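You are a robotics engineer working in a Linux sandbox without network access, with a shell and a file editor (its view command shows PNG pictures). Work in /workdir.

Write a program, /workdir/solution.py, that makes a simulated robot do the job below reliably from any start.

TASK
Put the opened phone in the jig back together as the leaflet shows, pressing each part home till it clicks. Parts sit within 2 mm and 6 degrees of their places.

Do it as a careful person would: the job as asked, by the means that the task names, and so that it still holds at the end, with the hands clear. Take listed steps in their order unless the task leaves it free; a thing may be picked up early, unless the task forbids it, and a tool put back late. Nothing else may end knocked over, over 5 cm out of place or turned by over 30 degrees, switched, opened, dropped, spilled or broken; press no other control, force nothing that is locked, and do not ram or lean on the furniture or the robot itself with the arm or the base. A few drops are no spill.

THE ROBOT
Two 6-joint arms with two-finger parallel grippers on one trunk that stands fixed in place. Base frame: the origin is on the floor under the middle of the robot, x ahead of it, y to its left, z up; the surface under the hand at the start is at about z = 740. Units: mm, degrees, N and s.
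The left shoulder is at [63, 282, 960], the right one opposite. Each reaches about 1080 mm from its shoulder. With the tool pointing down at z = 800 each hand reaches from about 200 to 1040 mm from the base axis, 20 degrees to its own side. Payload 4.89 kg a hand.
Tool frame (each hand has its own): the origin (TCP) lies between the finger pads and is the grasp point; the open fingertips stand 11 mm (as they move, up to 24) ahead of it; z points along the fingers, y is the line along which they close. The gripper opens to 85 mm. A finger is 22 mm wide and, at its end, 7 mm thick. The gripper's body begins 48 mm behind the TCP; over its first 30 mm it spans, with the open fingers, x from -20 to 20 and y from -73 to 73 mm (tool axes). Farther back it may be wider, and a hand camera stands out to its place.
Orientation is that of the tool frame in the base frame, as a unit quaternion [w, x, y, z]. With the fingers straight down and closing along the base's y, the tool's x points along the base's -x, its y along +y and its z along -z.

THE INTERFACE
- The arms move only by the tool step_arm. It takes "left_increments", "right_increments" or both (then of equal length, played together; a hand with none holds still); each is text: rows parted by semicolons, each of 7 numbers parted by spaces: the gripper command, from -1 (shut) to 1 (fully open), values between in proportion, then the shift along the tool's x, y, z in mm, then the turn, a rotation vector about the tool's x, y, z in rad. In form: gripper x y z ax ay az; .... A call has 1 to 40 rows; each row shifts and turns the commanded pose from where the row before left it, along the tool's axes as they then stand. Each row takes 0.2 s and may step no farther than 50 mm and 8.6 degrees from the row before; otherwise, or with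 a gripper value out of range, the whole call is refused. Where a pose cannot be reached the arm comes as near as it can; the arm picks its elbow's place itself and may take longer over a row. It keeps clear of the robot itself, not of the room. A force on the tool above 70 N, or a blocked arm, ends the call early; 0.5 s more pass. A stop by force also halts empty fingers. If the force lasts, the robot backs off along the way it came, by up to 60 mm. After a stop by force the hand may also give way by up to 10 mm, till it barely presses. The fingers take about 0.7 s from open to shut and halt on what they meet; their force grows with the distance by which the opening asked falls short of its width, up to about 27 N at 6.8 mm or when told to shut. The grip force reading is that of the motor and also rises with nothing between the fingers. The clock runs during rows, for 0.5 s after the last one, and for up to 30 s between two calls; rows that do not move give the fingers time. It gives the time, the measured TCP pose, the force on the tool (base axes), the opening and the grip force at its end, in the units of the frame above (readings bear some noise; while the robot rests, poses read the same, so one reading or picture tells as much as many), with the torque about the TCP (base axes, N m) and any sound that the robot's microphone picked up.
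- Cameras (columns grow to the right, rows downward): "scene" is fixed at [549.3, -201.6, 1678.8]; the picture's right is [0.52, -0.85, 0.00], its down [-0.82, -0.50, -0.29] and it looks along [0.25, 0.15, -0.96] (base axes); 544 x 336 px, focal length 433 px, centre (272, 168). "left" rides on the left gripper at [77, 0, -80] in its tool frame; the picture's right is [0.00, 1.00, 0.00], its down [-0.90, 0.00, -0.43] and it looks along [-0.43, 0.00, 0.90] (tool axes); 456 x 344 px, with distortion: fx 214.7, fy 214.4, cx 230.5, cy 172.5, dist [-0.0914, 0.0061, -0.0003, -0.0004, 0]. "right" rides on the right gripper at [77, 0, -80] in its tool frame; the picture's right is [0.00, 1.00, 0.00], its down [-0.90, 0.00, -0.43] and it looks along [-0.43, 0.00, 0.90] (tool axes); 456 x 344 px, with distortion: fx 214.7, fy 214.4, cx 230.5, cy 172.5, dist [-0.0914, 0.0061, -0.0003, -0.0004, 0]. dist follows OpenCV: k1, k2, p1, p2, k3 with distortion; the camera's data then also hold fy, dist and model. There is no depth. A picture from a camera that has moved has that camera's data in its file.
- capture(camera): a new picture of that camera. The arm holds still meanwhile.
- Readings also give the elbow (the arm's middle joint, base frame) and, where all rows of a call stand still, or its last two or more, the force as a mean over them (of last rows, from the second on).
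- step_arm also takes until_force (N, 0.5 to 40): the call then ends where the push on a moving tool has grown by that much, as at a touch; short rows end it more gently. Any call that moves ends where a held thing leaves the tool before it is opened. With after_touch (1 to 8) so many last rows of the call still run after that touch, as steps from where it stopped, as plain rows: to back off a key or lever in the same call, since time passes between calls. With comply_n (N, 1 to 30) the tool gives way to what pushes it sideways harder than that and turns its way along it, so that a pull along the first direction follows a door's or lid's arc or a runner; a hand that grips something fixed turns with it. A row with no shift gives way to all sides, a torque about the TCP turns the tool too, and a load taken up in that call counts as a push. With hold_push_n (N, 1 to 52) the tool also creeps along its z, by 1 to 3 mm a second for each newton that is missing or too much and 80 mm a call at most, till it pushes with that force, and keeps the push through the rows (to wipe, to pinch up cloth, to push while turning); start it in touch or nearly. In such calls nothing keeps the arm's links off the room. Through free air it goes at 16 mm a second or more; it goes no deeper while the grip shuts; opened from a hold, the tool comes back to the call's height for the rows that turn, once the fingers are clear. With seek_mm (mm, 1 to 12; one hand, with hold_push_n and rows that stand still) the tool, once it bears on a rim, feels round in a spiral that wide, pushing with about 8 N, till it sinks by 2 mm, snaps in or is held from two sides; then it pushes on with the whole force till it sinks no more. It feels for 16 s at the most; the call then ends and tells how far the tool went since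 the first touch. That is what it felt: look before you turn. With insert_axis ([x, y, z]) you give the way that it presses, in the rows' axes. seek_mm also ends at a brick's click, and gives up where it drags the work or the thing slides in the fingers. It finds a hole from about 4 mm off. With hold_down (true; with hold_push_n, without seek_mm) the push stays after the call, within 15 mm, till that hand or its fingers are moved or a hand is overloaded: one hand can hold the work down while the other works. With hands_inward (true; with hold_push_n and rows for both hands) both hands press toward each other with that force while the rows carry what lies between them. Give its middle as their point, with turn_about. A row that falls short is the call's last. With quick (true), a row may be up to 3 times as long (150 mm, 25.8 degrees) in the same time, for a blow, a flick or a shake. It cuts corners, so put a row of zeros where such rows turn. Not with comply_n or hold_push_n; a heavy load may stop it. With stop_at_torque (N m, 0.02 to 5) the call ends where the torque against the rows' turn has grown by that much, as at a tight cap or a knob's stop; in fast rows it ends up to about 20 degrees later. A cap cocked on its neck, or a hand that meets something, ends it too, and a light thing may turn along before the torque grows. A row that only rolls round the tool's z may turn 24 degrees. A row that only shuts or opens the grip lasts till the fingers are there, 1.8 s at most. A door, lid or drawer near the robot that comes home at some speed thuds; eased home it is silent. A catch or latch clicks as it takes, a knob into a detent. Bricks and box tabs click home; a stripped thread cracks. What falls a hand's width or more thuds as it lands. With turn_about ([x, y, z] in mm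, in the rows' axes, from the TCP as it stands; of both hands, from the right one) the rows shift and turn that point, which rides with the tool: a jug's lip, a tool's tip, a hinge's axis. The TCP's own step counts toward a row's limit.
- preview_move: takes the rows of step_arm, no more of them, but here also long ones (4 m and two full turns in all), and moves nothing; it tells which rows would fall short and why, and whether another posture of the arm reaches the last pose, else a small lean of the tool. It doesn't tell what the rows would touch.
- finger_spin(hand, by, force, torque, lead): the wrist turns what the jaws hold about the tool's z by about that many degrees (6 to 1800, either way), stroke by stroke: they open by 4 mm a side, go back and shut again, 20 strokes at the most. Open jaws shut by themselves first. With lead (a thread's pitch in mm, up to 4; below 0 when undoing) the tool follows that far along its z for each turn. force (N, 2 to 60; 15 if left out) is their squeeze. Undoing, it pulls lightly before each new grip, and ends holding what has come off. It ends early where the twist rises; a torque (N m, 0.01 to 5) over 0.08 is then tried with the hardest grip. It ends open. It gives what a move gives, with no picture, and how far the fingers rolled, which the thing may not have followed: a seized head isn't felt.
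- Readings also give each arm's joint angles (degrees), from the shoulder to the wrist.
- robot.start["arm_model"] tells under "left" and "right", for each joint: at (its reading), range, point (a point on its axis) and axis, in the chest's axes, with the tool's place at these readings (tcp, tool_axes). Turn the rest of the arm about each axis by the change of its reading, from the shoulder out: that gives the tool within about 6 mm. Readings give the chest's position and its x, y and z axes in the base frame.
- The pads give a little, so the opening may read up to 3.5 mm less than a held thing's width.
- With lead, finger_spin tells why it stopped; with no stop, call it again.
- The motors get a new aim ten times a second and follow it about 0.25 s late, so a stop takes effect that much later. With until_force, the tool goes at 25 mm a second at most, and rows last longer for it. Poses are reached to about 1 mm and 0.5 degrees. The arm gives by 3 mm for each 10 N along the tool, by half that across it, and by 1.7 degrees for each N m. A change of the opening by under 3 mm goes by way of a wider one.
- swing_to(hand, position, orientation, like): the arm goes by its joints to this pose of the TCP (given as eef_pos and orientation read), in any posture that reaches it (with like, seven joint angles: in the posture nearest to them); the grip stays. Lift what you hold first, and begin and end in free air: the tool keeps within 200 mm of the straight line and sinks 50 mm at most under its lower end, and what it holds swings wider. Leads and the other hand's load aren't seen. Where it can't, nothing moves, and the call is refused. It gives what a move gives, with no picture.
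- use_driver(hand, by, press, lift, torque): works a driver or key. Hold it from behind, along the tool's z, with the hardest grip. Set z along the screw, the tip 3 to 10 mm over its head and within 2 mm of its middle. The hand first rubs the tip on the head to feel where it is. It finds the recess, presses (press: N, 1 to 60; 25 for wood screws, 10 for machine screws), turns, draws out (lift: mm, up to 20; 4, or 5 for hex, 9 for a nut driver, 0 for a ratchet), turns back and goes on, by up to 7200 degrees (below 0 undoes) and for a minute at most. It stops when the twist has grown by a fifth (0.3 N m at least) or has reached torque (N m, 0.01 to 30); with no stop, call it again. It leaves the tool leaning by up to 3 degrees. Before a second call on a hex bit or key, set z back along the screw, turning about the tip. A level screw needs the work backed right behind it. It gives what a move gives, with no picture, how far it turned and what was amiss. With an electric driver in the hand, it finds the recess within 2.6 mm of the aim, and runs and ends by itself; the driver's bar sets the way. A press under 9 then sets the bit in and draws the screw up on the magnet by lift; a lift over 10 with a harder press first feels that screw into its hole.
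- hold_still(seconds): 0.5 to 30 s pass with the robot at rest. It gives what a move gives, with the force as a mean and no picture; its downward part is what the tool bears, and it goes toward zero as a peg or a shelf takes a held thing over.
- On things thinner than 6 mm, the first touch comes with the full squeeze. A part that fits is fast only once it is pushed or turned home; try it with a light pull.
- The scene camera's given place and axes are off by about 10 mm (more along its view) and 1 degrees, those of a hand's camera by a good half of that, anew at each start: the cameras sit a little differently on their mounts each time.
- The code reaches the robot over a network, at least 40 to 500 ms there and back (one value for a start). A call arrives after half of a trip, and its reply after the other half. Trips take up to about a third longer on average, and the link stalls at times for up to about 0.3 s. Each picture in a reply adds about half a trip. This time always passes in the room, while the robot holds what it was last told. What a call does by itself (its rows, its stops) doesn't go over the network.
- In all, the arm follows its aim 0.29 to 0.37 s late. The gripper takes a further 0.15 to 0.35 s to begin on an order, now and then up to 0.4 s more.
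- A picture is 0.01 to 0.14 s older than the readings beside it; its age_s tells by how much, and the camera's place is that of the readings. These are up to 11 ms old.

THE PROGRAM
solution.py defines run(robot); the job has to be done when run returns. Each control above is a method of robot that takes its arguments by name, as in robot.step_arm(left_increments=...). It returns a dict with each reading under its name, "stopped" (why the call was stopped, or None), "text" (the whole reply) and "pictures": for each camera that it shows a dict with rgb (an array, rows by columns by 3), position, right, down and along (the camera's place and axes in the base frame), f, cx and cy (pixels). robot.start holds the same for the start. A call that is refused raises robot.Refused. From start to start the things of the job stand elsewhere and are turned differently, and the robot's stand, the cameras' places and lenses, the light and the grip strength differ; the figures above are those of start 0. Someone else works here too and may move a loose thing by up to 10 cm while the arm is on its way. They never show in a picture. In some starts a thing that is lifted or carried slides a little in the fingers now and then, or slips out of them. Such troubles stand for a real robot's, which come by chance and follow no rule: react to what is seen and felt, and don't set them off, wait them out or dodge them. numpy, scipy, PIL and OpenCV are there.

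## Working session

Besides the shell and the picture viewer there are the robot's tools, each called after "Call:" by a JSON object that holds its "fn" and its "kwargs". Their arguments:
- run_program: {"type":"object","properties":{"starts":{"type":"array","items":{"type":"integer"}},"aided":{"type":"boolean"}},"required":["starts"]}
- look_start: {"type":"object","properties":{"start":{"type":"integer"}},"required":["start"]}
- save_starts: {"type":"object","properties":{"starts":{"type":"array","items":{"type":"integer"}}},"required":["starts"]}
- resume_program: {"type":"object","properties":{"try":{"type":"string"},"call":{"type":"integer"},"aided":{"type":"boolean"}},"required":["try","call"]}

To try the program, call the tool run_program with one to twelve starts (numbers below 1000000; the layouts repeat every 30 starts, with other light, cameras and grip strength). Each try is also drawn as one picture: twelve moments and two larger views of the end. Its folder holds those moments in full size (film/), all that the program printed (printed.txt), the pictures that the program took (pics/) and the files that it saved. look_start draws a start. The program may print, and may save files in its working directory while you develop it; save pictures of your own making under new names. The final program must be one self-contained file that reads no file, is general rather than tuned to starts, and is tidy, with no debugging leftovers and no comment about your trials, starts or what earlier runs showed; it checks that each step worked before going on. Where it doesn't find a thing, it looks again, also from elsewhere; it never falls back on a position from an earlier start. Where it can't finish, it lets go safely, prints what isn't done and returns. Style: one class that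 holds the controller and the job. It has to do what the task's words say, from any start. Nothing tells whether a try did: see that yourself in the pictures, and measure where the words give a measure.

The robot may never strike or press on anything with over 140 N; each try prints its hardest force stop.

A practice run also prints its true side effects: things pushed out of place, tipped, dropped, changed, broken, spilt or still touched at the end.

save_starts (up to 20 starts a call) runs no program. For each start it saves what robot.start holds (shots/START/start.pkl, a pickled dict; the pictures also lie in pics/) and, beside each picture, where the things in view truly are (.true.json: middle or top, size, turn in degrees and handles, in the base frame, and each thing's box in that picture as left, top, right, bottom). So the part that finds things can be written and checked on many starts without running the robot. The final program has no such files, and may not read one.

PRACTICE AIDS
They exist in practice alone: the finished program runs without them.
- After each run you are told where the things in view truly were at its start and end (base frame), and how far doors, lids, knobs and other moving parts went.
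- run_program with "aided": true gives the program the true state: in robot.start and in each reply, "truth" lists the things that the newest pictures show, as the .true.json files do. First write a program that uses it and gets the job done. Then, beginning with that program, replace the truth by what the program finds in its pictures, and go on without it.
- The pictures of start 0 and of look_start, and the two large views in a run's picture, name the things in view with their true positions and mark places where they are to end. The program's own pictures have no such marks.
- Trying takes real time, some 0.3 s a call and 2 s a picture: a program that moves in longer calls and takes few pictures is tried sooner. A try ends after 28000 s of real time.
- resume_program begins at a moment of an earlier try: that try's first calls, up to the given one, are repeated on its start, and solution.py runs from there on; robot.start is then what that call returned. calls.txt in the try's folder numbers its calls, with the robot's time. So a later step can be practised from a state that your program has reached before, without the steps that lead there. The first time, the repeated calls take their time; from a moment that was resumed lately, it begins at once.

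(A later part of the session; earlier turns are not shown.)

```bash
cd /workdir && ls && cat src/a_geo.py src/b_draw.py
```

```text
dev
pics
runs
shots
solution.py
src
start0
tmp
"""Puts the opened phone in the jig back together, in the order of its leaflet.

Units are mm, degrees and N. Poses are 4 x 4 matrices. A thing's frame lies in its top face,
z up; in the assembled phone all frames are parallel, x toward the port end. A hand's frame is
its tool frame turned so that z points up the fingers and x away from the hand's camera.
"""
from types import SimpleNamespace as Record

import cv2
import numpy as np
from scipy.ndimage import gaussian_filter1d
from scipy.optimize import least_squares
from scipy.spatial.transform import Rotation

inv, norm = np.linalg.inv, np.linalg.norm


# ---------------------------------------------------------------- geometry

def frame(position=(0, 0, 0), axes=np.eye(3)):
    pose = np.eye(4)
    pose[:3, :3], pose[:3, 3] = axes, position
    return pose


def at(x=0, y=0, z=0, yaw=0, lean=0):
    """A pose turned about z, then leant so that its -z swings toward its +x."""
    return frame((x, y, z), Rotation.from_euler("ZY", (yaw, -lean), degrees=True).as_matrix())


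def nudge(vector):
    """The pose of a shift and a rotation vector."""
    return frame(vector[:3], Rotation.from_rotvec(vector[3:6]).as_matrix())


def difference(a, b):
    """The shift and rotation vector, in a's axes, that lead from a to b."""
    step = inv(a) @ b
    return np.r_[step[:3, 3], Rotation.from_matrix(step[:3, :3]).as_rotvec()]


def carry(pose, points):
    return np.asarray(points, float) @ pose[:3, :3].T + pose[:3, 3]


def yaw_of(pose):
    return np.degrees(np.arctan2(-pose[0, 1], pose[1, 1]))


def wrap(angle, period=360):
    return (angle + period / 2) % period - period / 2


def box(x0, x1, y0, y1, radii=(0, 0, 0, 0)):
    """Counter-clockwise outline of a rectangle; the radii run from the (x1, y1) corner on."""
    points = []
    corners = ((x1, y1, 1, 1), (x0, y1, -1, 1), (x0, y0, -1, -1), (x1, y0, 1, -1))
    for quarter, ((x, y, sx, sy), r) in enumerate(zip(corners, radii)):
        for a in np.radians(np.linspace(0, 90, 7 if r else 1) + 90 * quarter):
            points.append((x + r * (np.cos(a) - sx), y + r * (np.sin(a) - sy)))
    return np.array(points)


def disc(x, y, r):
    a = np.linspace(0, 2 * np.pi, 24, endpoint=False)
    return np.c_[x + r * np.cos(a), y + r * np.sin(a)]


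# ---------------------------------------------------------------- what the things look like

# A drawing lists patches, later ones on top: outline, height, colour (None for an opening) and
# the height of the wall under its edge (None where the edge is not one to measure).
TRAY, MAT, JIG = (88, 130, 162), (112, 145, 122), (98, 102, 110)
BLACK, DARK, STEEL, GOLD = (30, 32, 33), (44, 47, 47), (150, 160, 157), (188, 165, 105)
BOARD, PLATE, ORANGE = (50, 78, 102), (150, 150, 162), (172, 95, 45)

HANDSET = [(box(*clamp), 0, ORANGE, 3) for clamp in (
    (-58, -37.8, 33, 42), (37.8, 58, 33, 42), (-58, -37.8, -42, -33), (37.8, 58, -42, -33),
    (-77.9, -69, -20, 20), (69, 77.9, -20, 20))] + [
    (box(-70.5, 70.5, -34.5, 34.5, (9, 9, 9, 9)), 2.8, BLACK, None),
    (box(-53, 46.2, -29, 29), 0, PLATE, None),
    (box(-39, -18.2, -7.05, 11.5), 0, (115, 92, 52), 0),
    (box(2.55, 6.55, -23.3, 4.6), 0, (78, 82, 78), 0),
    (box(28.55, 32.55, -23.3, 4.6), 0, (78, 82, 78), 0)]


def can(x, y):
    holes = [(disc(i * x / 2, j * y / 2, 0.55), 0, DARK, 0) for i in (-1, 1) for j in (-1, 1)]
    return [(box(-x, x, -y, y), 0, STEEL, 2.4)] + holes


DRAWINGS = {
    "small camera": [(box(-4, 4, -4, 4), 0, (35, 37, 39), 3.5),
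                     (disc(0, 0, 1.7), 0.4, (60, 63, 80), 0)],
    "earpiece": [(box(-3, 3, -7, 7), 0, STEEL, 3), (box(-1.5, 1.5, -5, 5), 0, BLACK, 0)],
    "port board": [(box(-7, 7, -19, 19), 0, (64, 98, 56), 1.1),
                   (disc(0, -10, 3.5), 0.2, (160, 135, 65), 0),
                   (box(2, 7, 5.5, 12.5), 2.2, STEEL, None)],
    "coin motor": [(disc(0, 0, 5), 0, (135, 115, 62), 3), (disc(0, 0, 2.5), 0.2, BLACK, 0)],
    "main board": [
        (np.array([(47.5, 28), (-47.5, 28), (-47.5, -28), (-3.3, -28), (-3.3, 17.6),
                   (47.5, 17.6)]), 0, BOARD, 1.1),
        (box(-26.4, -8.2, 8.8, 23), 1.3, (170, 178, 178), 1.3),
        (box(-25.3, -9.3, 9.9, 21.9), 1.3, DARK, 0),
        (box(-44.1, -34.9, -21.8, -14.6), 1.3, (170, 178, 178), 1.3),
        (box(-43, -36, -20.7, -15.7), 1.3, DARK, 0),
        (box(-29.5, -4.3, -24.5, -6.3), 1.4, STEEL, 1.4),
        (box(-28.4, -5.4, -23.4, -7.4), 1.2, DARK, 0),
        (box(-42.4, -36.4, -2, 2), 0.1, GOLD, 0),
        (box(38.8, 44.4, 20, 25.6), 0.9, DARK, 1)] + [
        (box(x - 1.3, x + 1.3, y - 0.7, y + 0.7), 0.5, GOLD, 0)
        for x in (-22.2, -17.7, -13.2) for y in (-17.4, -13.4)],
    "small can": can(6.5, 5.5),
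    "large can": can(11, 9),
    "sim card": [(np.array([(11, 7.5), (-11, 7.5), (-11, -7.5), (7.5, -7.5), (11, -4)]),
                  0, (162, 60, 54), 1),
                 (box(-9, 9, 2.2, 5.4), 0, (205, 203, 197), 0)],
    "large camera": [(box(-5.5, 5.5, -5.5, 5.5), 0, STEEL, 3.6),
                     (disc(0, 0, 4.1), 0.2, DARK, 0), (disc(0, 0, 2.2), 0.4, (58, 61, 88), 0)],
    "camera cover": [(box(-15, 15, -30.7, 30.7, (0, 6, 6, 0)), 0, (100, 105, 107), 2),
                     (box(0.3, 13.3, -6.5, 6.5), 0, None, -1)] + [
        (box(-11, 9, y - 0.8, y + 0.8), 0.1, GOLD, 0) for y in (-23.2, -18.2, 22.8)],
    "loudspeaker": [(box(-9, 9, -30.7, 30.7, (6, 0, 0, 6)), 0, DARK, 2),
                    (box(-5.5, 5.5, -22, -5), 0.2, STEEL, 0),
                    (box(-4.9, -2.2, 12, 18), 0.2, (170, 118, 52), 0)],
    "battery": [(box(-26, 26, -22, 22), 0, (165, 170, 162), 5),
                (box(-26, -19, -22, 22), 0, ORANGE, 5)],
    "back cover": [(box(-70, 70, -34, 34, (9, 9, 9, 9)), 0, (50, 113, 120), 4),
                   (disc(-45, 0, 6.8), 0.4, STEEL, 0), (disc(-45, 0, 5.2), 0.6, DARK, 0)] + [
        (box(x - 0.5, x + 0.5, -20, -7), 0.2, (25, 58, 62), 0) for x in (52.6, 54.9, 57.1, 59.4)],
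}
```

```bash
cd /workdir && cat src/c_vis.py
```

```text
# ---------------------------------------------------------------- measuring in pictures

def log_colour(rgb):
    return np.log(np.asarray(rgb, np.float32) + 12)


def fingertip(opening):
    """How far the fingertips stand beyond the TCP."""
    return np.sqrt(57.15 ** 2 - (opening / 2 - 5.5) ** 2) - 32.9


def project(view, points):
    q = carry(inv(view.camera), points)
    fx, fy, cx, cy, k1, k2, p1, p2 = view.lens
    x, y = np.moveaxis(q[..., :2] / np.maximum(q[..., 2:], 1), -1, 0)
    r = x * x + y * y
    radial = 1 + k1 * r + k2 * r * r
    return np.stack([cx + fx * (x * radial + 2 * p1 * x * y + p2 * (r + 2 * x * x)),
                     cy + fy * (y * radial + 2 * p2 * x * y + p1 * (r + 2 * y * y))], -1)


def in_sight(view, points, margin=1.0):
    """Which points lie in the picture and are not hidden by the hand's own fingers."""
    u, v = np.moveaxis(project(view, points), -1, 0)
    eye = carry(inv(view.hand), view.camera[:3, 3])
    ray = carry(inv(view.hand), points) - eye
    to_tips = (-fingertip(view.opening) - margin - eye[2]) / np.minimum(ray[..., 2], -1)
    to_far_side = (11 + margin - eye[0]) / np.maximum(ray[..., 0], 1)
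    last = eye + np.minimum(np.minimum(to_tips, to_far_side), 1)[..., None] * ray
    hidden = (last[..., 0] > -11 - margin) & (abs(last[..., 1]) > view.opening / 2 - margin)
    height, width = view.image.shape[:2]
    return (u > 3) & (u < width - 4) & (v > 3) & (v < height - 45) & ~hidden


def sample(view, points):
    pixels = project(view, points).astype(np.float32)
    return cv2.remap(view.image, pixels[..., 0], pixels[..., 1], cv2.INTER_CUBIC,
                     borderMode=cv2.BORDER_REPLICATE)


def edges_of(drawing, ground):
    """Points along a drawing's edges, with their normals, contrasts and walls."""
    outlines = [patch[0].astype(np.float32) for patch in drawing]
    colours = [log_colour(patch[2] or ground) for patch in drawing] + [log_colour(ground)]

    def patch_at(point):
        for index in reversed(range(len(outlines))):
            if cv2.pointPolygonTest(outlines[index], tuple(map(float, point)), False) > 0:
                return index
        return -1

    rows = []
    for index, (outline, height, _, wall) in enumerate(drawing):
        for a, b in zip(outline, np.roll(outline, -1, 0)) if wall is not None else ():
            length = norm(b - a)
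            along = (b - a) / length
            normal = np.array([along[1], -along[0]])
            count = int(np.clip(length - 1, 1, 24))
            for offset in (np.arange(count) - (count - 1) / 2) * (length - 1) / count:
                point = (a + b) / 2 + offset * along
                outside = patch_at(point + 0.2 * normal)
                contrast = colours[index] - colours[outside]
                if patch_at(point - 0.2 * normal) == index > outside and norm(contrast) > 0.15:
                    rows.append([*point, height, *normal, 0, *contrast, wall,
                                 min(1, length / count), index])
    rows = np.array(rows)
    return Record(points=rows[:, :3], normals=rows[:, 3:6], contrast=rows[:, 6:9],
                  wall=rows[:, 9], weight=rows[:, 10], patch=rows[:, 11])


def trace(view, edges, pose, reach):
    """Seeks each edge point along its normal: the offsets, and how they vary with the pose."""
    ray = carry(inv(pose), view.camera[:3, 3]) - edges.points
    slant = (ray * edges.normals).sum(1) / ray[:, 2]
    steps = np.arange(-reach - 0.3, reach + 0.31, 0.1)
    across = edges.points[:, None] + steps[:, None] * edges.normals[:, None]
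    along = np.cross(edges.normals, (0, 0, 1))[:, None]
    profile = sum(sample(view, carry(pose, across + side * along)) for side in (-0.3, 0, 0.3)) / 3
    strength = norm(edges.contrast, axis=1)
    profile = profile / (profile.mean(1, keepdims=True) + 12)
    signal = (profile * edges.contrast[:, None]).sum(-1) / strength[:, None]
    slope = -gaussian_filter1d(signal, 2.5, axis=1, order=1, mode="nearest")[:, 3:-3]
    peak = slope.argmax(1)
    inner = np.clip(peak, 1, slope.shape[1] - 2)
    a, b, c = (slope[np.arange(len(peak)), inner + i] for i in (-1, 0, 1))
    offset = steps[inner + 3] + 0.05 * (a - c) / np.minimum(a + c - 2 * b, -1e-9)
    usable = in_sight(view, carry(pose, edges.points)) & (slant * edges.wall < 0.3)
    found = usable & (peak == inner) & (b > 0.004 + 0.012 * strength)
    pull = edges.normals - np.outer(slant, (0, 0, 1))
    return Record(offset=offset, usable=usable, found=found,
                  rates=np.c_[pull, np.cross(edges.points, pull)],
                  weight=edges.weight * (120 / norm(ray, axis=1)) ** 2)


def fit(views, edges, guess, slack, reaches=(2, 1.3, 0.8, 0.8)):
    """Moves a drawing onto the edges in the views. Slack tells how far off the guess may be.

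    Returns the pose and the share of the edges in sight that agree with it.
    """
    stiffness = 1 / np.r_[slack[:3], np.radians(slack[3:])] ** 2
    pose = guess
    for reach in reaches:
        traces = [trace(view, edges, pose, reach) for view in views]
        offset, usable, found, rates, weight = (
            np.concatenate([getattr(one, key) for one in traces])
            for key in ("offset", "usable", "found", "rates", "weight"))
        step, drift = np.zeros(6), difference(guess, pose)
        for scale in np.geomspace(reach, 0.25, 8):
            trust = found * weight / (1 + ((offset - rates @ step) / scale) ** 2) / 0.4 ** 2
            step = np.linalg.solve(rates.T @ (rates * trust[:, None]) + np.diag(stiffness),
                                   rates.T @ (offset * trust) - stiffness * drift)
        pose = pose @ nudge(step)
    agree = found & (abs(offset - rates @ step) < 0.45)
    return pose, weight[agree].sum() / max(weight[usable].sum(), 0.2 * weight.sum() / len(views))


def slopes(rgb, softness):
    """Smoothed gradients of brightness and hue, in x and in y."""
    opponents = np.float32([[0.58, 0.58, 0.58], [1.4, 0, -1.4], [0.8, -1.6, 0.8]])
    image = cv2.GaussianBlur(log_colour(np.maximum(rgb, 0)) @ opponents.T, (0, 0), softness)
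    return np.array([cv2.Sobel(image, cv2.CV_32F, i, 1 - i, scale=1 / 8) for i in (1, 0)])


def render(drawing, ground, yaw, pixel):
    """The drawing from above, with its origin in the middle pixel."""
    fine = 5
    outlines = [patch[0] @ at(yaw=yaw)[:2, :2].T / pixel for patch in drawing]
    half = np.ceil(abs(np.vstack(outlines)).max(0) + 3).astype(int)
    image = np.full((*(fine * (2 * half[::-1] + 1)), 3), ground, np.uint8)
    for outline, patch in zip(outlines, drawing):
        corners = np.round(((outline + half) * fine + fine // 2) * 16).astype(np.int32)
        cv2.fillPoly(image, [corners], patch[2] or ground, shift=4)
    return cv2.resize(image, tuple(map(int, 2 * half + 1)), interpolation=cv2.INTER_AREA)


def match(view, drawing, ground, centre, span, yaws, count=1):
    """The best places for a drawing in the plane of the pose centre: a list of (score, pose)."""
    radius = max(norm(patch[0], axis=1).max() for patch in drawing)
    pixel = np.clip(radius / 20, 0.7, 1.6)
    steps = np.arange(-(span + radius) // pixel - 8, (span + radius) // pixel + 9) * pixel
    grid = carry(centre, np.stack([*np.meshgrid(steps, steps), np.zeros((len(steps),) * 2)], -1))
    seen = in_sight(view, grid, 4)
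    if seen.sum() < 200:
        return []
    left, top, width, height = cv2.boundingRect(seen.astype(np.uint8))
    window = np.s_[top:top + height, left:left + width]
    grid, seen = grid[window], seen[window]
    found = slopes(sample(view, grid), 0.8)
    found *= (seen / (np.sqrt((found ** 2).sum((0, 3))) + 0.06))[..., None].astype(np.float32)
    best, best_yaw = np.full(seen.shape, -1.0), np.zeros(seen.shape)
    for yaw in yaws:
        wanted = slopes(render(drawing, ground, yaw, pixel), 0.8)
        size = np.sqrt((wanted ** 2).sum((0, 3)))
        wanted *= (1 / (size + 0.15))[..., None]
        pad = [size.shape[0] // 2] * 2 + [size.shape[1] // 2] * 2
        score = sum(cv2.matchTemplate(cv2.copyMakeBorder(f, *pad, cv2.BORDER_CONSTANT), w,
                                      cv2.TM_CCORR) for f, w in zip(found, wanted))
        score /= (size / (size + 0.15)).sum()
        best_yaw[score > best] = yaw
        best = np.maximum(best, score)
    best[norm(grid - centre[:3, 3], axis=-1) > span] = -1
    hits = []
    for _ in range(count):
        spot = np.unravel_index(best.argmax(), best.shape)
        hits.append((best[spot], at(*grid[spot], yaw_of(centre) + best_yaw[spot])))
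        best[norm(grid - grid[spot], axis=-1) < radius] = -1
    return hits
```

```bash
cd /workdir && cat src/d_job.py; cat dev/hooks.py; cat dev/build.sh
```

```text
# ---------------------------------------------------------------- how each part is handled

def part(name, seat, rest, period, grips, presses, ground=BLACK, base=None, depth=3.0,
         squeeze=2.0, clear=0.0):
    """seat: its top face when home, in the frame of the handset or of its base part.
    rest: the height of that face over the handset's floor while it waits on its rest.
    period: the turn after which it looks the same; 0 if it is round.
    grips: (turn of the hand, width, x, y). presses: (turn of the hand, x, y, height).
    ground: the colour around its seat. depth: how far the fingertips reach below its top.
    clear: how high the fingertips stay as they open, to spare the parts beside the seat.
    """
    return Record(name=name, seat=at(*seat), rest=rest, period=period, grips=grips,
                  presses=presses, ground=ground, base=base, depth=depth, squeeze=squeeze,
                  clear=clear, drawing=DRAWINGS[name])


PARTS = [
    part("small camera", (-60.2, 17.2, 3.5), 3.5, 90, [(0, 8, 5, 0)], [(0, 6, 0, 0)],
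         depth=3.2, clear=2.8),
    part("earpiece", (-60.6, 0, 3), 3, 180, [(0, 14, 5.5, 0)], [(0, 6, -1, 0)], clear=4.0),
    part("port board", (57, -8.2, 1.1), 1.1, 360, [(90, 14, 0, 0)],
         [(90, -1, 0, 2.2), (90, -1, -8, 0)], clear=4.0),
    part("coin motor", (57, 21, 3), 2.8, 0, [(90, 10, 0, 0)], [(90, 0, -3, 0)], clear=4.0),
    part("main board", (-5.4, 0, 1.1), 1.1, 360, [(0, 56, -24, 0), (90, 44.2, -25.4, 0)],
         [(90, -24, 0, 1.4), (0, -20, 12, 1.4)], squeeze=3, clear=4.0),
    part("small can", (-39.5, -18.2, 2.4), 0.8, 180, [(90, 13, 0, 0)], [(90, 0, 1, 0)],
         BOARD, "main board", depth=2.8, clear=3.3),
    part("large can", (-17.3, 15.9, 2.4), 0.8, 180, [(90, 22, 0, 2)], [(0, 0, 0, 0)],
         BOARD, "main board", depth=2.8, clear=3.3),
    part("large camera", (-39.4, 0, 4), 3.8, 90, [(0, 11, 0, 0)], [(0, 0, 0, 0)],
         BOARD, "main board", depth=3.0, clear=4.0),
    part("sim card", (-16.9, -15.4, 1.4), 1, 360, [(0, 15, 0, 0), (90, 22, 0, 0)],
         [(0, 0, 0, 0)], (92, 94, 94), "main board", depth=2.4, clear=4.2),
    part("camera cover", (-51.7, 0, 5.3), 1, 360, [(90, 30, 0, 0)],
         [(0, 0, 0, 0), (0, 0, 16, 0), (0, 0, -16, 0)], depth=2.9, squeeze=3),
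    part("loudspeaker", (57.3, 0, 5.4), 1.7, 360, [(90, 18, 0, 0)],
         [(90, 0, 0, 0), (90, 0, 15, 0), (90, 0, -15, 0)], squeeze=3),
    part("battery", (19.8, -7.7, 5), 5.2, 360, [(0, 44, 0, 0), (90, 52, 0, 0)],
         [(90, 0, 0, 0), (90, -14, 0, 0), (90, 14, 0, 0)], squeeze=3),
    part("back cover", (0, 0, 7), 6.9, 360, [(0, 68, 0, 0), (0, 68, 25, 0), (0, 68, -25, 0)],
         [(90, 0, 0, 0), (90, -40, 0, 0), (90, 40, 0, 0)], JIG, depth=4, squeeze=4),
]

FLOOR_GUESS = 753           # the handset's floor, a little over the bench
TRAVEL = 46                 # height of the TCP over that floor between places
OPEN = 85
TOOL = np.diag([-1.0, 1, -1, 1])
CAMERA = frame((-77, 0, 80), Rotation.from_matrix(
    np.transpose([(0, 1, 0), (0.9023, 0, 0.4311), (0.4311, 0, -0.9023)])).as_matrix())
SIDE = {"left": 1, "right": -1}


class Trouble(Exception):
    """The job cannot go on."""


class PhoneAssembly:
    """Drives the arms, looks through the hand cameras and does the job."""

    def __init__(self, robot):
        self.robot = robot
        self.reply = robot.start
        self.hand = "right"
        self.asked = {hand: OPEN for hand in SIDE}
        self.sounds = []
        self.mounts = {}
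        self.handset = at(z=FLOOR_GUESS)
        self.sightings = {}
        self.seated = {}
        self.held = None

    # ------------------------------------------------------------ the arms

    def reading(self, name):
        return self.reply[f"{self.hand}_{name}"]

    def pose(self):
        w, x, y, z = self.reading("orientation")
        return frame(self.reading("eef_pos"), Rotation.from_quat((x, y, z, w)).as_matrix()) @ TOOL

    def arm_for(self, hand, pose):
        """The azimuth of the arm's plane and the shoulder-to-wrist distance for a hand pose."""
        shoulder = np.add(self.reply["chest position"], (60, 420 * SIDE[hand], 0))
        wrist = carry(pose, (0, 0, 242)) - shoulder
        azimuth = np.arctan2(wrist[1], wrist[0]) + SIDE[hand] * np.arcsin(133 / norm(wrist[:2]))
        ahead = np.array([np.cos(azimuth), np.sin(azimuth), 0])
        link = np.cross(np.cross((0, 0, 1), ahead), pose[:3, 2])
        joint = wrist - 100 * link / norm(link)
        return np.degrees(azimuth), np.hypot(joint @ ahead, joint[2])

    def reaches(self, hand, pose):
        azimuth, stretch = self.arm_for(hand, pose)
        return stretch < 808 and abs(wrap(yaw_of(pose) - azimuth)) < 165

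    def bearing(self, hand, pose):
        """The direction from a shoulder to a place."""
        return np.degrees(np.arctan2(pose[1, 3] - 420 * SIDE[hand], pose[0, 3] - 60))

    def send(self, steps, openings=None, **options):
        """Plays steps in the hand's axes; tells whether something stopped them."""
        openings = [self.asked[self.hand]] * len(steps) if openings is None else openings
        rows = [" ".join(f"{value:.5f}" for value in
                         (np.clip(opening / 42.5 - 1, -1, 1), *step * np.tile((-1, 1, -1), 2)))
                for step, opening in zip(steps, openings)]
        self.asked[self.hand] = openings[-1]
        for first in range(0, len(rows), 40):
            increments = {f"{self.hand}_increments": "; ".join(rows[first:first + 40])}
            self.reply = self.robot.step_arm(**increments, **options)
            for line in self.reply["text"].splitlines():
                if line.startswith("heard:"):
                    self.sounds += [word.strip() for word in line[6:].split(",")]
            if self.reply["stopped"]:
                return True
        return False

    def move(self, target, stride=40, pause=0, **options):
        """Goes straight to a pose, turning the way that the wrist's range allows."""
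        start = self.pose()
        middle = self.arm_for(self.hand, target)[0]
        yaws = [middle + wrap(yaw_of(pose) - middle) for pose in (start, target)]
        leans = [(at(yaw=-yaw) @ pose)[:3, :3] for yaw, pose in zip(yaws, (start, target))]
        swing = Rotation.from_matrix(leans[0].T @ leans[1]).as_rotvec()
        shift = target[:3, 3] - start[:3, 3]
        angle = np.hypot(yaws[1] - yaws[0], np.degrees(norm(swing)))
        count = int(max(norm(shift) / stride, angle / 7.8)) + 1
        path = [at(*(start[:3, 3] + s * shift), (1 - s) * yaws[0] + s * yaws[1])
                @ frame(axes=leans[0] @ Rotation.from_rotvec(s * swing).as_matrix())
                for s in np.linspace(0, 1, count + 1)]
        steps = [difference(a, b) for a, b in zip(path, path[1:])]
        return self.send(steps + [np.zeros(6)] * pause, **options)

    def rise(self, height, stride=40, **options):
        return self.move(at(z=height) @ self.pose(), stride, **options)

    def travel(self, target, pause=0):
        """Goes to a pose by way of a height that clears everything on the bench."""
        level = self.handset[2, 3] + TRAVEL
        if self.pose()[2, 3] < level - 3:
            self.rise(level - self.pose()[2, 3], 12)
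        low = target[2, 3] < level
        if self.move(at(z=low * (level - target[2, 3])) @ target, pause=pause * (not low)):
            raise Trouble("the arm was stopped on its way")
        return low and self.move(target, 5, pause, until_force=4)

    def settle(self, target, tolerance=0.45):
        """Corrects the pose until the fingertips stand where they should."""
        tips = (0, 0, -fingertip(self.reading("opening")))
        for attempt in range(14):
            error = carry(target, tips) - carry(self.pose(), tips)
            error_here = error @ at(yaw=yaw_of(target))[:3, :3]
            step = difference(self.pose(), target)
            askew = np.degrees(norm(step[3:])) > 0.6
            if abs(error_here).max() < tolerance + 0.02 * attempt and not askew:
                return
            step = step if askew else np.r_[error @ self.pose()[:3, :3], 0, 0, 0]
            self.send([step, np.zeros(6)])

    def fingers(self, opening, rows=1):
        ramp = list(np.linspace(self.asked[self.hand], opening, rows + 1)[1:])
        self.send([np.zeros(6)] * (rows + 4), ramp + [opening] * 4)

    def park(self):
        """Lifts the hand and draws it back to its own side."""
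        self.rise(max(0, self.handset[2, 3] + 120 - self.pose()[2, 3]))
        self.move(at(400, 500 * SIDE[self.hand], 1030))

    def change_to(self, hand):
        if hand != self.hand:
            self.park()
            self.hand = hand
        if hand not in self.mounts:
            self.calibrate()

    # ------------------------------------------------------------ the cameras

    def picture(self):
        data = self.robot.capture(camera=self.hand)["pictures"][self.hand]
        axes = Rotation.from_matrix(np.c_[data["right"], data["down"], data["along"]])
        offset, correction = self.mounts.get(self.hand, (np.zeros(3), np.eye(4)))
        given = frame(data["position"] + offset, axes.as_matrix())
        return Record(image=data["rgb"].astype(np.float32), camera=given @ correction,
                      hand=given @ inv(CAMERA), opening=self.reading("opening"),
                      lens=(data["f"], data["fy"], data["cx"], data["cy"], *data["dist"][:4]))

    def look(self, place, yaw, distance, angle, lean=0):
        """Takes a picture that shows a place at an angle from the fingers' direction."""
        for lean in range(lean, 41, 4):
            hand = at(*place[:3, 3], yaw, lean) @ at(lean=angle) @ at(z=distance)
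            hand = hand @ at(lean=-angle) @ at(*-CAMERA[:3, 3])
            hand[2, 3] = max(hand[2, 3], self.handset[2, 3] + TRAVEL)
            if self.reaches(self.hand, hand):
                self.travel(hand, pause=2)
                return self.picture()
        return None

    def find_handset(self):
        """Looks over the bench from high up until the handset in its jig shows."""
        for x, y in ((640, 0), (640, -250), (640, 250), (420, 0), (420, -250), (420, 250)):
            place = at(x, y, FLOOR_GUESS)
            view = self.look(place, 0, 330, 10)
            hits = view and match(view, HANDSET, JIG, place, 330, range(-180, 180, 4))
            if hits and hits[0][0] > 0.3:
                self.handset = hits[0][1]
                return
        raise Trouble("the handset was not found")

    def handset_drawing(self):
        """The handset with its seated parts; their own edges are left out."""
        return HANDSET + [(carry(pose, np.insert(DRAWINGS[name][0][0], 2, 0, 1))[:, :2], 0,
                           DRAWINGS[name][0][2], None) for name, pose in self.seated.items()]

    def calibrate(self):
        """Finds how the hand's camera sits, and the handset's pose, from views all round it."""
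        drawing = self.handset_drawing()
        edges = edges_of(drawing, JIG)
        marks = np.array([(x, y, 0) for x in (-60, 0, 60) for y in (-35, 0, 35)])
        facing = yaw_of(self.handset) + 90 * round(
            (self.bearing(self.hand, self.handset) - yaw_of(self.handset)) / 90)
        views, pixels, offsets = [], [], []
        self.asked[self.hand] = OPEN
        for turn, lean in ((0, -24), (-90, -24), (-90, 24), (0, 24), (90, 24), (90, -24), (0, 0)):
            view = self.look(self.handset, facing + turn, 165, 12, lean)
            if view is None:
                continue
            offsets.append((self.pose() @ CAMERA - view.camera)[:3, 3])
            hits = match(view, drawing, JIG, self.handset, 30, range(-6, 7, 2))
            pose, share = fit([view], edges, hits[0][1], (5, 5, 10, 2, 2, 3),
                              (3, 2, 2, 1.3, 0.8, 0.8))
            if share > 0.6:
                views.append(view)
                pixels.append(project(view, carry(pose, marks)))
        if len(views) < 5:
            raise Trouble(f"the {self.hand} camera did not show the handset well")
        offset = np.mean(offsets, 0)

        def errors(x):
            corners = carry(self.handset @ at(*x[6:]), marks)
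            return np.ravel([project(Record(camera=at(*offset) @ view.camera @ nudge(x),
                                            lens=view.lens), corners) - seen
                             for view, seen in zip(views, pixels)])

        x = least_squares(errors, np.zeros(10), loss="soft_l1", f_scale=0.3, x_scale="jac").x
        self.mounts[self.hand] = offset, nudge(x)
        self.handset = self.handset @ at(*x[6:])
        self.note("calibrated", x, errors(x).std(), len(views), offset)

    def note(self, *things):
        pass

    def survey(self, parts):
        """Looks over the bench around the handset and notes where the parts may lie."""
        self.asked[self.hand] = OPEN
        self.sightings.update({part.name: [] for part in parts})
        for x, y in ((-200, -80), (-200, 90), (0, 90), (200, 90), (200, -50)):
            place = self.handset @ at(x, y)
            view = self.look(place, yaw_of(self.handset) + 90, 215, 12)
            for part in parts if view else ():
                stride = 10 if norm(part.drawing[0][0], axis=1).max() < 16 else 4
                self.sightings[part.name] += match(
                    view, part.drawing, TRAY, place @ at(z=part.rest), 190,
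                    range(0, part.period or 1, stride), 2)
        for part in parts:
            self.sightings[part.name].sort(key=lambda hit: -hit[0])

    def measure(self, part, guess):
        """Measures a waiting part from two sides; None if it is not there."""
        self.asked[self.hand] = OPEN
        radius = norm(part.drawing[0][0], axis=1).max()
        views = []
        for turn in (25, -25):
            view = self.look(guess, self.bearing(self.hand, guess) + turn,
                             max(140, 2.4 * radius), 24)
            if view is None:
                return None
            if not views:
                hits = match(view, part.drawing, TRAY, guess, 12, range(-9, 10, 3))
                if not hits:
                    return None
                guess = hits[0][1]
            views.append(view)
        pose, share = fit(views, edges_of(part.drawing, TRAY), guess,
                          (3, 3, 0.1, 0.01, 0.01, 6 if part.period else 0.01))
        self.note("measured", part.name, hits[0][0], share, pose)
        return pose if share > 0.6 else None

    def seat(self, part):
        return self.handset @ self.seated.get(part.base, np.eye(4)) @ part.seat

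    def inspect(self, part):
        """Looks straight down on a part's seat; gives the part's pose there, or None."""
        seat = self.seat(part)
        radius = norm(part.drawing[0][0], axis=1).max()
        view = self.look(seat, yaw_of(self.handset) + 90, 128 + 0.3 * radius, 4, -4)
        hits = match(view, part.drawing, part.ground, seat, 5,
                     range(-15, 16, 3) if part.period else [0])
        pose, share = fit([view], edges_of(part.drawing, part.ground), hits[0][1],
                          (2, 2, 0.01, 0.01, 0.01, 8 if part.period else 0.01))
        self.note("inspected", part.name, hits[0][0], share, pose)
        return pose if share > 0.5 else None

    # ------------------------------------------------------------ handling a part

    def plan(self, part, pose):
        """The best way to take a part to its seat: the hand, the width, and the grip's pose."""
        seat, outward = self.seat(part), yaw_of(self.handset) + 90
        ways = []
        for hand in SIDE:
            for rank, (turn, width, x, y) in enumerate(part.grips):
                lies = pose if part.period else at(*pose[:3, 3], self.bearing(hand, pose) - turn)
                for flip in (0, 180):
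                    for lean in range(0, 37, 2):
                        grip = at(x, y, 0, turn + flip, lean) @ at(
                            min(lean / 4, 5), 0, fingertip(width) - part.depth)
                        away = abs(wrap(yaw_of(lies @ grip) - outward))
                        if (away < 122 and self.reaches(hand, lies @ grip)
                                and self.reaches(hand, seat @ grip)):
                            cost = lean + away / 40 + 3 * rank + 4 * (hand != self.hand)
                            ways.append((cost, Record(hand=hand, width=width, grip=grip,
                                                      lies=lies)))
                            break
        if not ways:
            raise Trouble(f"the {part.name} lies out of reach")
        return min(ways, key=lambda way: way[0])[1]

    def upright(self, part, pose):
        """Of the poses in which a part looks the same, the one turned least from its seat."""
        yaw = wrap(yaw_of(pose) - yaw_of(self.handset), part.period or 1e-6)
        return at(*pose[:3, 3], yaw_of(self.handset) + yaw)

    def find(self, part):
        for again in range(2):
            if again:
                self.survey([other for other in PARTS if other.name not in self.seated])
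            for _, guess in self.sightings[part.name][:2]:
                guess = self.upright(part, guess)
                self.change_to(self.plan(part, guess).hand)
                pose = self.measure(part, guess)
                if pose is not None:
                    return self.upright(part, pose)
        raise Trouble(f"the {part.name} was not found")

    def holding(self, width):
        return self.reading("grasp_force") > 1.5 and abs(self.reading("opening") - width) < 2

    def pick(self, part, pose):
        way = self.plan(part, pose)
        self.change_to(way.hand)
        target = way.lies @ way.grip
        self.asked[self.hand] = way.width + 7
        self.travel(at(z=8) @ target)
        self.settle(at(z=6) @ target, 1)
        self.move(target, 2, until_force=3)
        self.settle(target)
        self.fingers(way.width - part.squeeze, 6)
        self.fingers(way.width + 2)
        self.fingers(way.width - part.squeeze)
        grip = inv(way.lies) @ self.pose()
        error = difference(way.grip, grip)
        self.held = Record(width=way.width, pose=inv(way.grip @ at(error[0], 0, error[2])))
        self.note("gripped", part.name, way, error)
        self.rise(8, 4)
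        return self.holding(way.width)

    def put(self, part):
        target = self.seat(part) @ at(z=1.6) @ inv(self.held.pose)
        corners = carry(target, [(x, 0, -fingertip(self.held.width)) for x in (-11, 11)])
        target = at(z=max(0, self.handset[2, 3] + part.clear - corners[:, 2].min())) @ target
        self.travel(at(z=5) @ target, pause=1)
        self.note("over", part.name)
        self.settle(at(z=4) @ target, 0.8)
        if self.move(target, 0.5, until_force=2):
            target[2, 3] = self.pose()[2, 3] + 0.8
            self.note("touched", part.name)
        self.settle(target)
        self.note("releasing", part.name)
        self.fingers(self.held.width + 1.2)
        self.note("released", part.name)
        self.held = None
        self.rise(8, 4)

    def press(self, part):
        """Presses a part with the shut fingertips; tells whether it clicked."""
        self.asked[self.hand] = 0
        clicks = self.sounds.count("snap")
        for turn, x, y, height in part.presses:
            target = self.seat(part) @ at(x, y, height + fingertip(0) + 4, turn)
            self.travel(target)
            self.settle(target, 0.9)
            self.rise(-6.5, 0.5, until_force=3)
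            if self.sounds.count("snap") == clicks:
                self.send([np.zeros(6)] * 4, hold_push_n=8)
            self.note("pressed", part.name)
            self.rise(6, 6)
            if self.sounds.count("snap") > clicks:
                return True
        return False

    def assemble(self, part):
        for _ in range(3):
            if self.pick(part, self.find(part)):
                break
        self.put(part)
        self.asked[self.hand] = 0
        self.inspect(part)
        clicked = self.press(part)
        pose = self.inspect(part)
        self.seated[part.name] = inv(self.handset) @ (self.seat(part) if pose is None else pose)
        self.note("done", part.name, clicked)

    def run(self):
        self.hand = "left"
        self.park()
        self.hand = "right"
        try:
            self.find_handset()
            self.calibrate()
            self.survey(PARTS)
            for part in PARTS:
                self.assemble(part)
        except Trouble as trouble:
            print("Not done:", trouble)
        self.park()


def run(robot):
    PhoneAssembly(robot).run()


import pickle
np.set_printoptions(suppress=True, precision=2, linewidth=200)
TRUE = {'port board':'green port board','main board':'blue main board','small can':'small shield can','large can':'large shield can','camera cover':'grey camera cover','loudspeaker':'black loudspeaker','battery':'orange-tipped battery','back cover':'teal back cover'}
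class Logged(PhoneAssembly):
    count=0; truth={}; tag='start'; nsound=0
    def picture(self):
        robot=self.robot; outer=self
        class Spy:
            def capture(s,**k):
                r=robot.capture(**k); outer.truth={t['name']:t for t in r.get('truth',[])}; return r
        self.robot=Spy(); v=super().picture(); self.robot=robot
        import inspect as I
        who=[f.function for f in I.stack()[1:4] if f.function not in('look','note')][0]
        self.count+=1; name='v%03d_%s_%s'%(self.count,who,self.tag.replace(' ','_'))
        d=dict(vars(v)); d['image']=v.image.astype(np.uint8); d.update(truth=self.truth,handset=self.handset,held=self.held and vars(self.held),seated=dict(self.seated),arm=self.hand,time=self.reply['time_s'])
        pickle.dump(d,open(name+'.pkl','wb')); return v
    def assemble(self,part):
        self.tag=part.name; print('==',part.name,'t',self.reply['time_s'],'v',self.count); return super().assemble(part)
    def send(self,*a,**k):
        r=super().send(*a,**k)
        if len(self.sounds)>self.nsound: print('   HEARD',self.sounds[self.nsound:],'t',self.reply['time_s']); self.nsound=len(self.sounds)
        if r and 'until_force' not in k: print('   STOPPED',self.reply['stopped'])
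        return r
    def rel(self,T,ref): q=inv(ref)@T; return np.r_[q[:3,3],yaw_of(q)]
    def true(self,name,ref):
        t=self.truth.get(TRUE.get(name,name))
        if not t: return 'true -'
        return 'true %s tilt %s z %s'%(self.rel(at(*t['centre'],t['yaw']),ref)[[0,1,3]],t['tilt'],np.array(t['foot_top_z'])-753)
    def tips(self,name):
        P={p.name:p for p in PARTS}[name]; s=self.seat(P); T=self.pose()
        low=carry(T,[(x,0,-fingertip(self.reading('opening'))) for x in(-11,11)])[:,2].min()-self.handset[2,3]
        return '%s low %.1f op %.1f/%.1f'%(self.rel(T@self.held.pose,s) if self.held else self.rel(T,s)[:2],low,self.reading('opening'),self.reading('grasp_force'))
    def note(self,what,*a):
        P={p.name:p for p in PARTS}
        if what=='calibrated': print(what,self.hand,a[0][:3],np.degrees(a[0][3:6]),'sd %.2f'%a[1],a[2],a[3],'handset',self.rel(self.handset,at(742.67,-49.71,753,-45)),'t',self.reply['time_s'])
        elif what=='measured': print('  measured m%.2f q%.2f'%a[1:3],self.rel(a[3],self.handset),self.true(a[0],a[3]))
        elif what=='inspected': print('  inspected m%.2f q%.2f'%a[1:3],self.rel(a[3],self.seat(P[a[0]]))[[0,1,3]],self.true(a[0],self.seat(P[a[0]])))
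        elif what=='gripped':
            self.picture(); w=a[1]; print('  gripped',w.hand,w.width,'yaw %.0f lean %.0f'%(yaw_of(self.pose()),np.degrees(np.arccos(w.grip[2,2]))),a[2][:3],'op',self.reading('opening'),self.reading('grasp_force'),self.true(a[0],self.pose()@self.held.pose))
        elif what=='over':
            self.picture(); print('  over',self.tips(a[0]),self.true(a[0],self.pose()@self.held.pose))
        elif what in('touched','releasing','released','pressed'): print('  '+what,self.tips(a[0]))
        else: print('  '+what,*a)
    def survey(self,parts):
        super().survey(parts)
        print('survey',' | '.join('%s %s'%(p.name[:7],' '.join('%.2f'%h[0] for h in self.sightings[p.name][:3])) for p in parts))
def run(robot):
    Logged(robot).run()
    print('\n'*3000+'end')
cat /workdir/src/[a-d]_*.py "$@" > /workdir/solution.py
```

Call:
{"fn": "run_program", "kwargs": {"starts": [0,5,8], "aided": true}}

```text
start 0: the program ran to its end; ended at 844 s after 274 calls; force stops 0; side effects: none; picture: runs/014_start0/film.png
truly, at the start (base frame, mm): earpiece middle [708.0, 107.0, 755.0], turned -47.0 degrees; green port board middle [933.0, -166.0, 755.0], turned -43.0 degrees; blue main board middle [592.0, 90.0, 754.0], turned 43.0 degrees; large shield can middle [615.0, 16.0, 753.0], turned -47.0 degrees; small shield can middle [659.0, 59.0, 753.0], turned -47.0 degrees; large camera middle [711.0, 195.0, 755.0], turned -47.0 degrees; sim card middle [991.0, -108.0, 753.0], turned -43.0 degrees; grey camera cover middle [659.0, 154.0, 752.0], turned -47.0 degrees; black loudspeaker middle [890.0, -125.0, 753.0], turned -43.0 degrees; orange-tipped battery middle [855.0, -206.0, 756.0], turned 137.0 degrees;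 teal back cover middle [840.0, 30.0, 758.0], turned -36.0 degrees; open handset middle [742.0, -50.0, 754.0], turned -45.0 degrees; blue parts rest middle [653.0, 111.0, 746.0], turned -47.0 degrees; phone leaflet middle [959.0, 162.0, 873.0], turned -40.0 degrees; blue parts rest middle [913.0, -144.0, 746.0], turned -43.0 degrees; blue parts rest middle [840.0, 30.0, 749.0], turned -36.0 degrees
truly, at the end (base frame, mm): earpiece middle [699.0, -7.0, 755.0], turned -42.0 degrees; green port board middle [778.0, -96.0, 755.0], turned -44.0 degrees; blue main board middle [739.0, -46.0, 754.0], turned -45.0 degrees; large shield can middle [615.0, 16.0, 753.0], turned -47.0 degrees; small shield can middle [664.0, 56.0, 752.0], turned -44.0 degrees; large camera middle [711.0, 195.0, 755.0], turned -47.0 degrees; sim card middle [991.0, -108.0, 753.0], turned -43.0 degrees; grey camera cover middle [659.0, 154.0, 752.0], turned -47.0 degrees; black loudspeaker middle [890.0, -125.0, 753.0], turned -43.0 degrees; orange-tipped battery middle [855.0, -206.0, 756.0], turned 137.0 degrees; teal back cover middle [840.0, 30.0, 758.0], turned -36.0 degrees




































































































































































































































































































































































































































































































































































































































































































































































































































































































































































































































































































































































































































































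



























































































































































































































































































































































































































































































































































































































































































































































































































































































































































































































































































































































































































































































































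end

start 5: the program ran to its end; ended at 465 s after 184 calls; force stops 0; side effects: none; picture: runs/014_start5/film.png
truly, at the start (base frame, mm): earpiece middle [597.0, 72.0, 755.0], turned -29.0 degrees; green port board middle [901.0, -211.0, 755.0], turned -49.0 degrees; blue main board middle [493.0, 19.0, 754.0], turned 61.0 degrees; large shield can middle [538.0, -44.0, 753.0], turned -29.0 degrees; small shield can middle [566.0, 12.0, 753.0], turned -29.0 degrees; large camera middle [573.0, 156.0, 755.0], turned -29.0 degrees; sim card middle [964.0, -159.0, 753.0], turned -49.0 degrees; grey camera cover middle [536.0, 101.0, 752.0], turned -29.0 degrees; black loudspeaker middle [861.0, -165.0, 753.0], turned -49.0 degrees; orange-tipped battery middle [818.0, -242.0, 756.0], turned 131.0 degrees; teal back cover middle [858.0, 39.0, 758.0], turned -43.0 degrees; blue parts rest middle [544.0, 58.0, 746.0], turned -29.0 degrees; phone leaflet middle [945.0, 188.0, 873.0], turned -43.0 degrees; blue parts rest middle [882.0, -187.0, 746.0], turned -49.0 degrees; open handset middle [742.0, -50.0, 754.0], turned -45.0 degrees; charger board middle [967.0, -313.0, 757.0], turned -45.0 degrees
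truly, at the end (base frame, mm): earpiece middle [699.0, -6.0, 755.0], turned -46.0 degrees; green port board middle [777.0, -96.0, 755.0], turned -45.0 degrees; blue main board middle [492.0, 19.0, 754.0], turned 61.0 degrees; large shield can middle [538.0, -44.0, 753.0], turned -29.0 degrees; small shield can middle [566.0, 12.0, 753.0], turned -29.0 degrees; large camera middle [573.0, 156.0, 755.0], turned -29.0 degrees; sim card middle [964.0, -159.0, 753.0], turned -49.0 degrees; grey camera cover middle [536.0, 101.0, 752.0], turned -29.0 degrees; black loudspeaker middle [861.0, -165.0, 753.0], turned -49.0 degrees; orange-tipped battery middle [818.0, -242.0, 756.0], turned 131.0 degrees; teal back cover middle [858.0, 39.0, 758.0], turned -43.0 degrees























































































































































































































































































































































































































































































































































































































































































































































































































































































































































































































































































































































































































































































































































































































































































































































































































































































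








































































































































































































































































































































































































































































































































































































































































































































































































































































































end

start 8: the program ran to its end; ended at 950 s after 523 calls; force stops 0; side effects: none; picture: runs/014_start8/film.png
truly, at the start (base frame, mm): earpiece middle [623.0, 74.0, 755.0], turned -70.0 degrees; small camera middle [673.0, 96.0, 755.0], turned -70.0 degrees; green port board middle [918.0, -191.0, 755.0], turned -55.0 degrees; blue main board middle [510.0, 103.0, 754.0], turned 20.0 degrees; large shield can middle [502.0, 26.0, 753.0], turned -70.0 degrees; small shield can middle [560.0, 49.0, 753.0], turned -70.0 degrees; large camera middle [660.0, 154.0, 755.0], turned -70.0 degrees; sim card middle [986.0, -145.0, 753.0], turned -55.0 degrees; grey camera cover middle [596.0, 137.0, 752.0], turned -70.0 degrees; black loudspeaker middle [883.0, -141.0, 753.0], turned -55.0 degrees; orange-tipped battery middle [832.0, -213.0, 756.0], turned 125.0 degrees; teal back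 cover middle [811.0, 37.0, 758.0], turned -37.0 degrees; phone leaflet middle [907.0, 231.0, 873.0], turned -48.0 degrees; blue parts rest middle [574.0, 99.0, 746.0], turned -70.0 degrees; open handset middle [742.0, -50.0, 754.0], turned -45.0 degrees; blue parts rest middle [811.0, 37.0, 749.0], turned -37.0 degrees
truly, at the end (base frame, mm): earpiece middle [699.0, -6.0, 755.0], turned -45.0 degrees; green port board middle [777.0, -96.0, 755.0], turned -44.0 degrees; blue main board middle [738.0, -45.0, 754.0], turned -45.0 degrees; large shield can middle [505.0, 17.0, 753.0], turned -74.0 degrees; small shield can middle [698.0, -30.0, 755.0], turned -45.0 degrees; large camera middle [710.0, -17.0, 756.0], turned -45.0 degrees; sim card middle [716.0, -44.0, 755.0], turned -44.0 degrees; grey camera cover middle [706.0, -13.0, 757.0], turned -45.0 degrees; black loudspeaker middle [783.0, -90.0, 757.0], turned -45.0 degrees; orange-tipped battery middle [751.0, -69.0, 756.0], turned -45.0 degrees; teal back cover middle [742.0, -49.0, 758.0], turned -45.0 degrees





















































































































































































































































































































































































































































































































































































































































































































































































































































































































































































































































































































































































































































































































































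










































































































































































































































































































































































































































































































































































































































































































































































































































































































































































































































































































































































































































end
```

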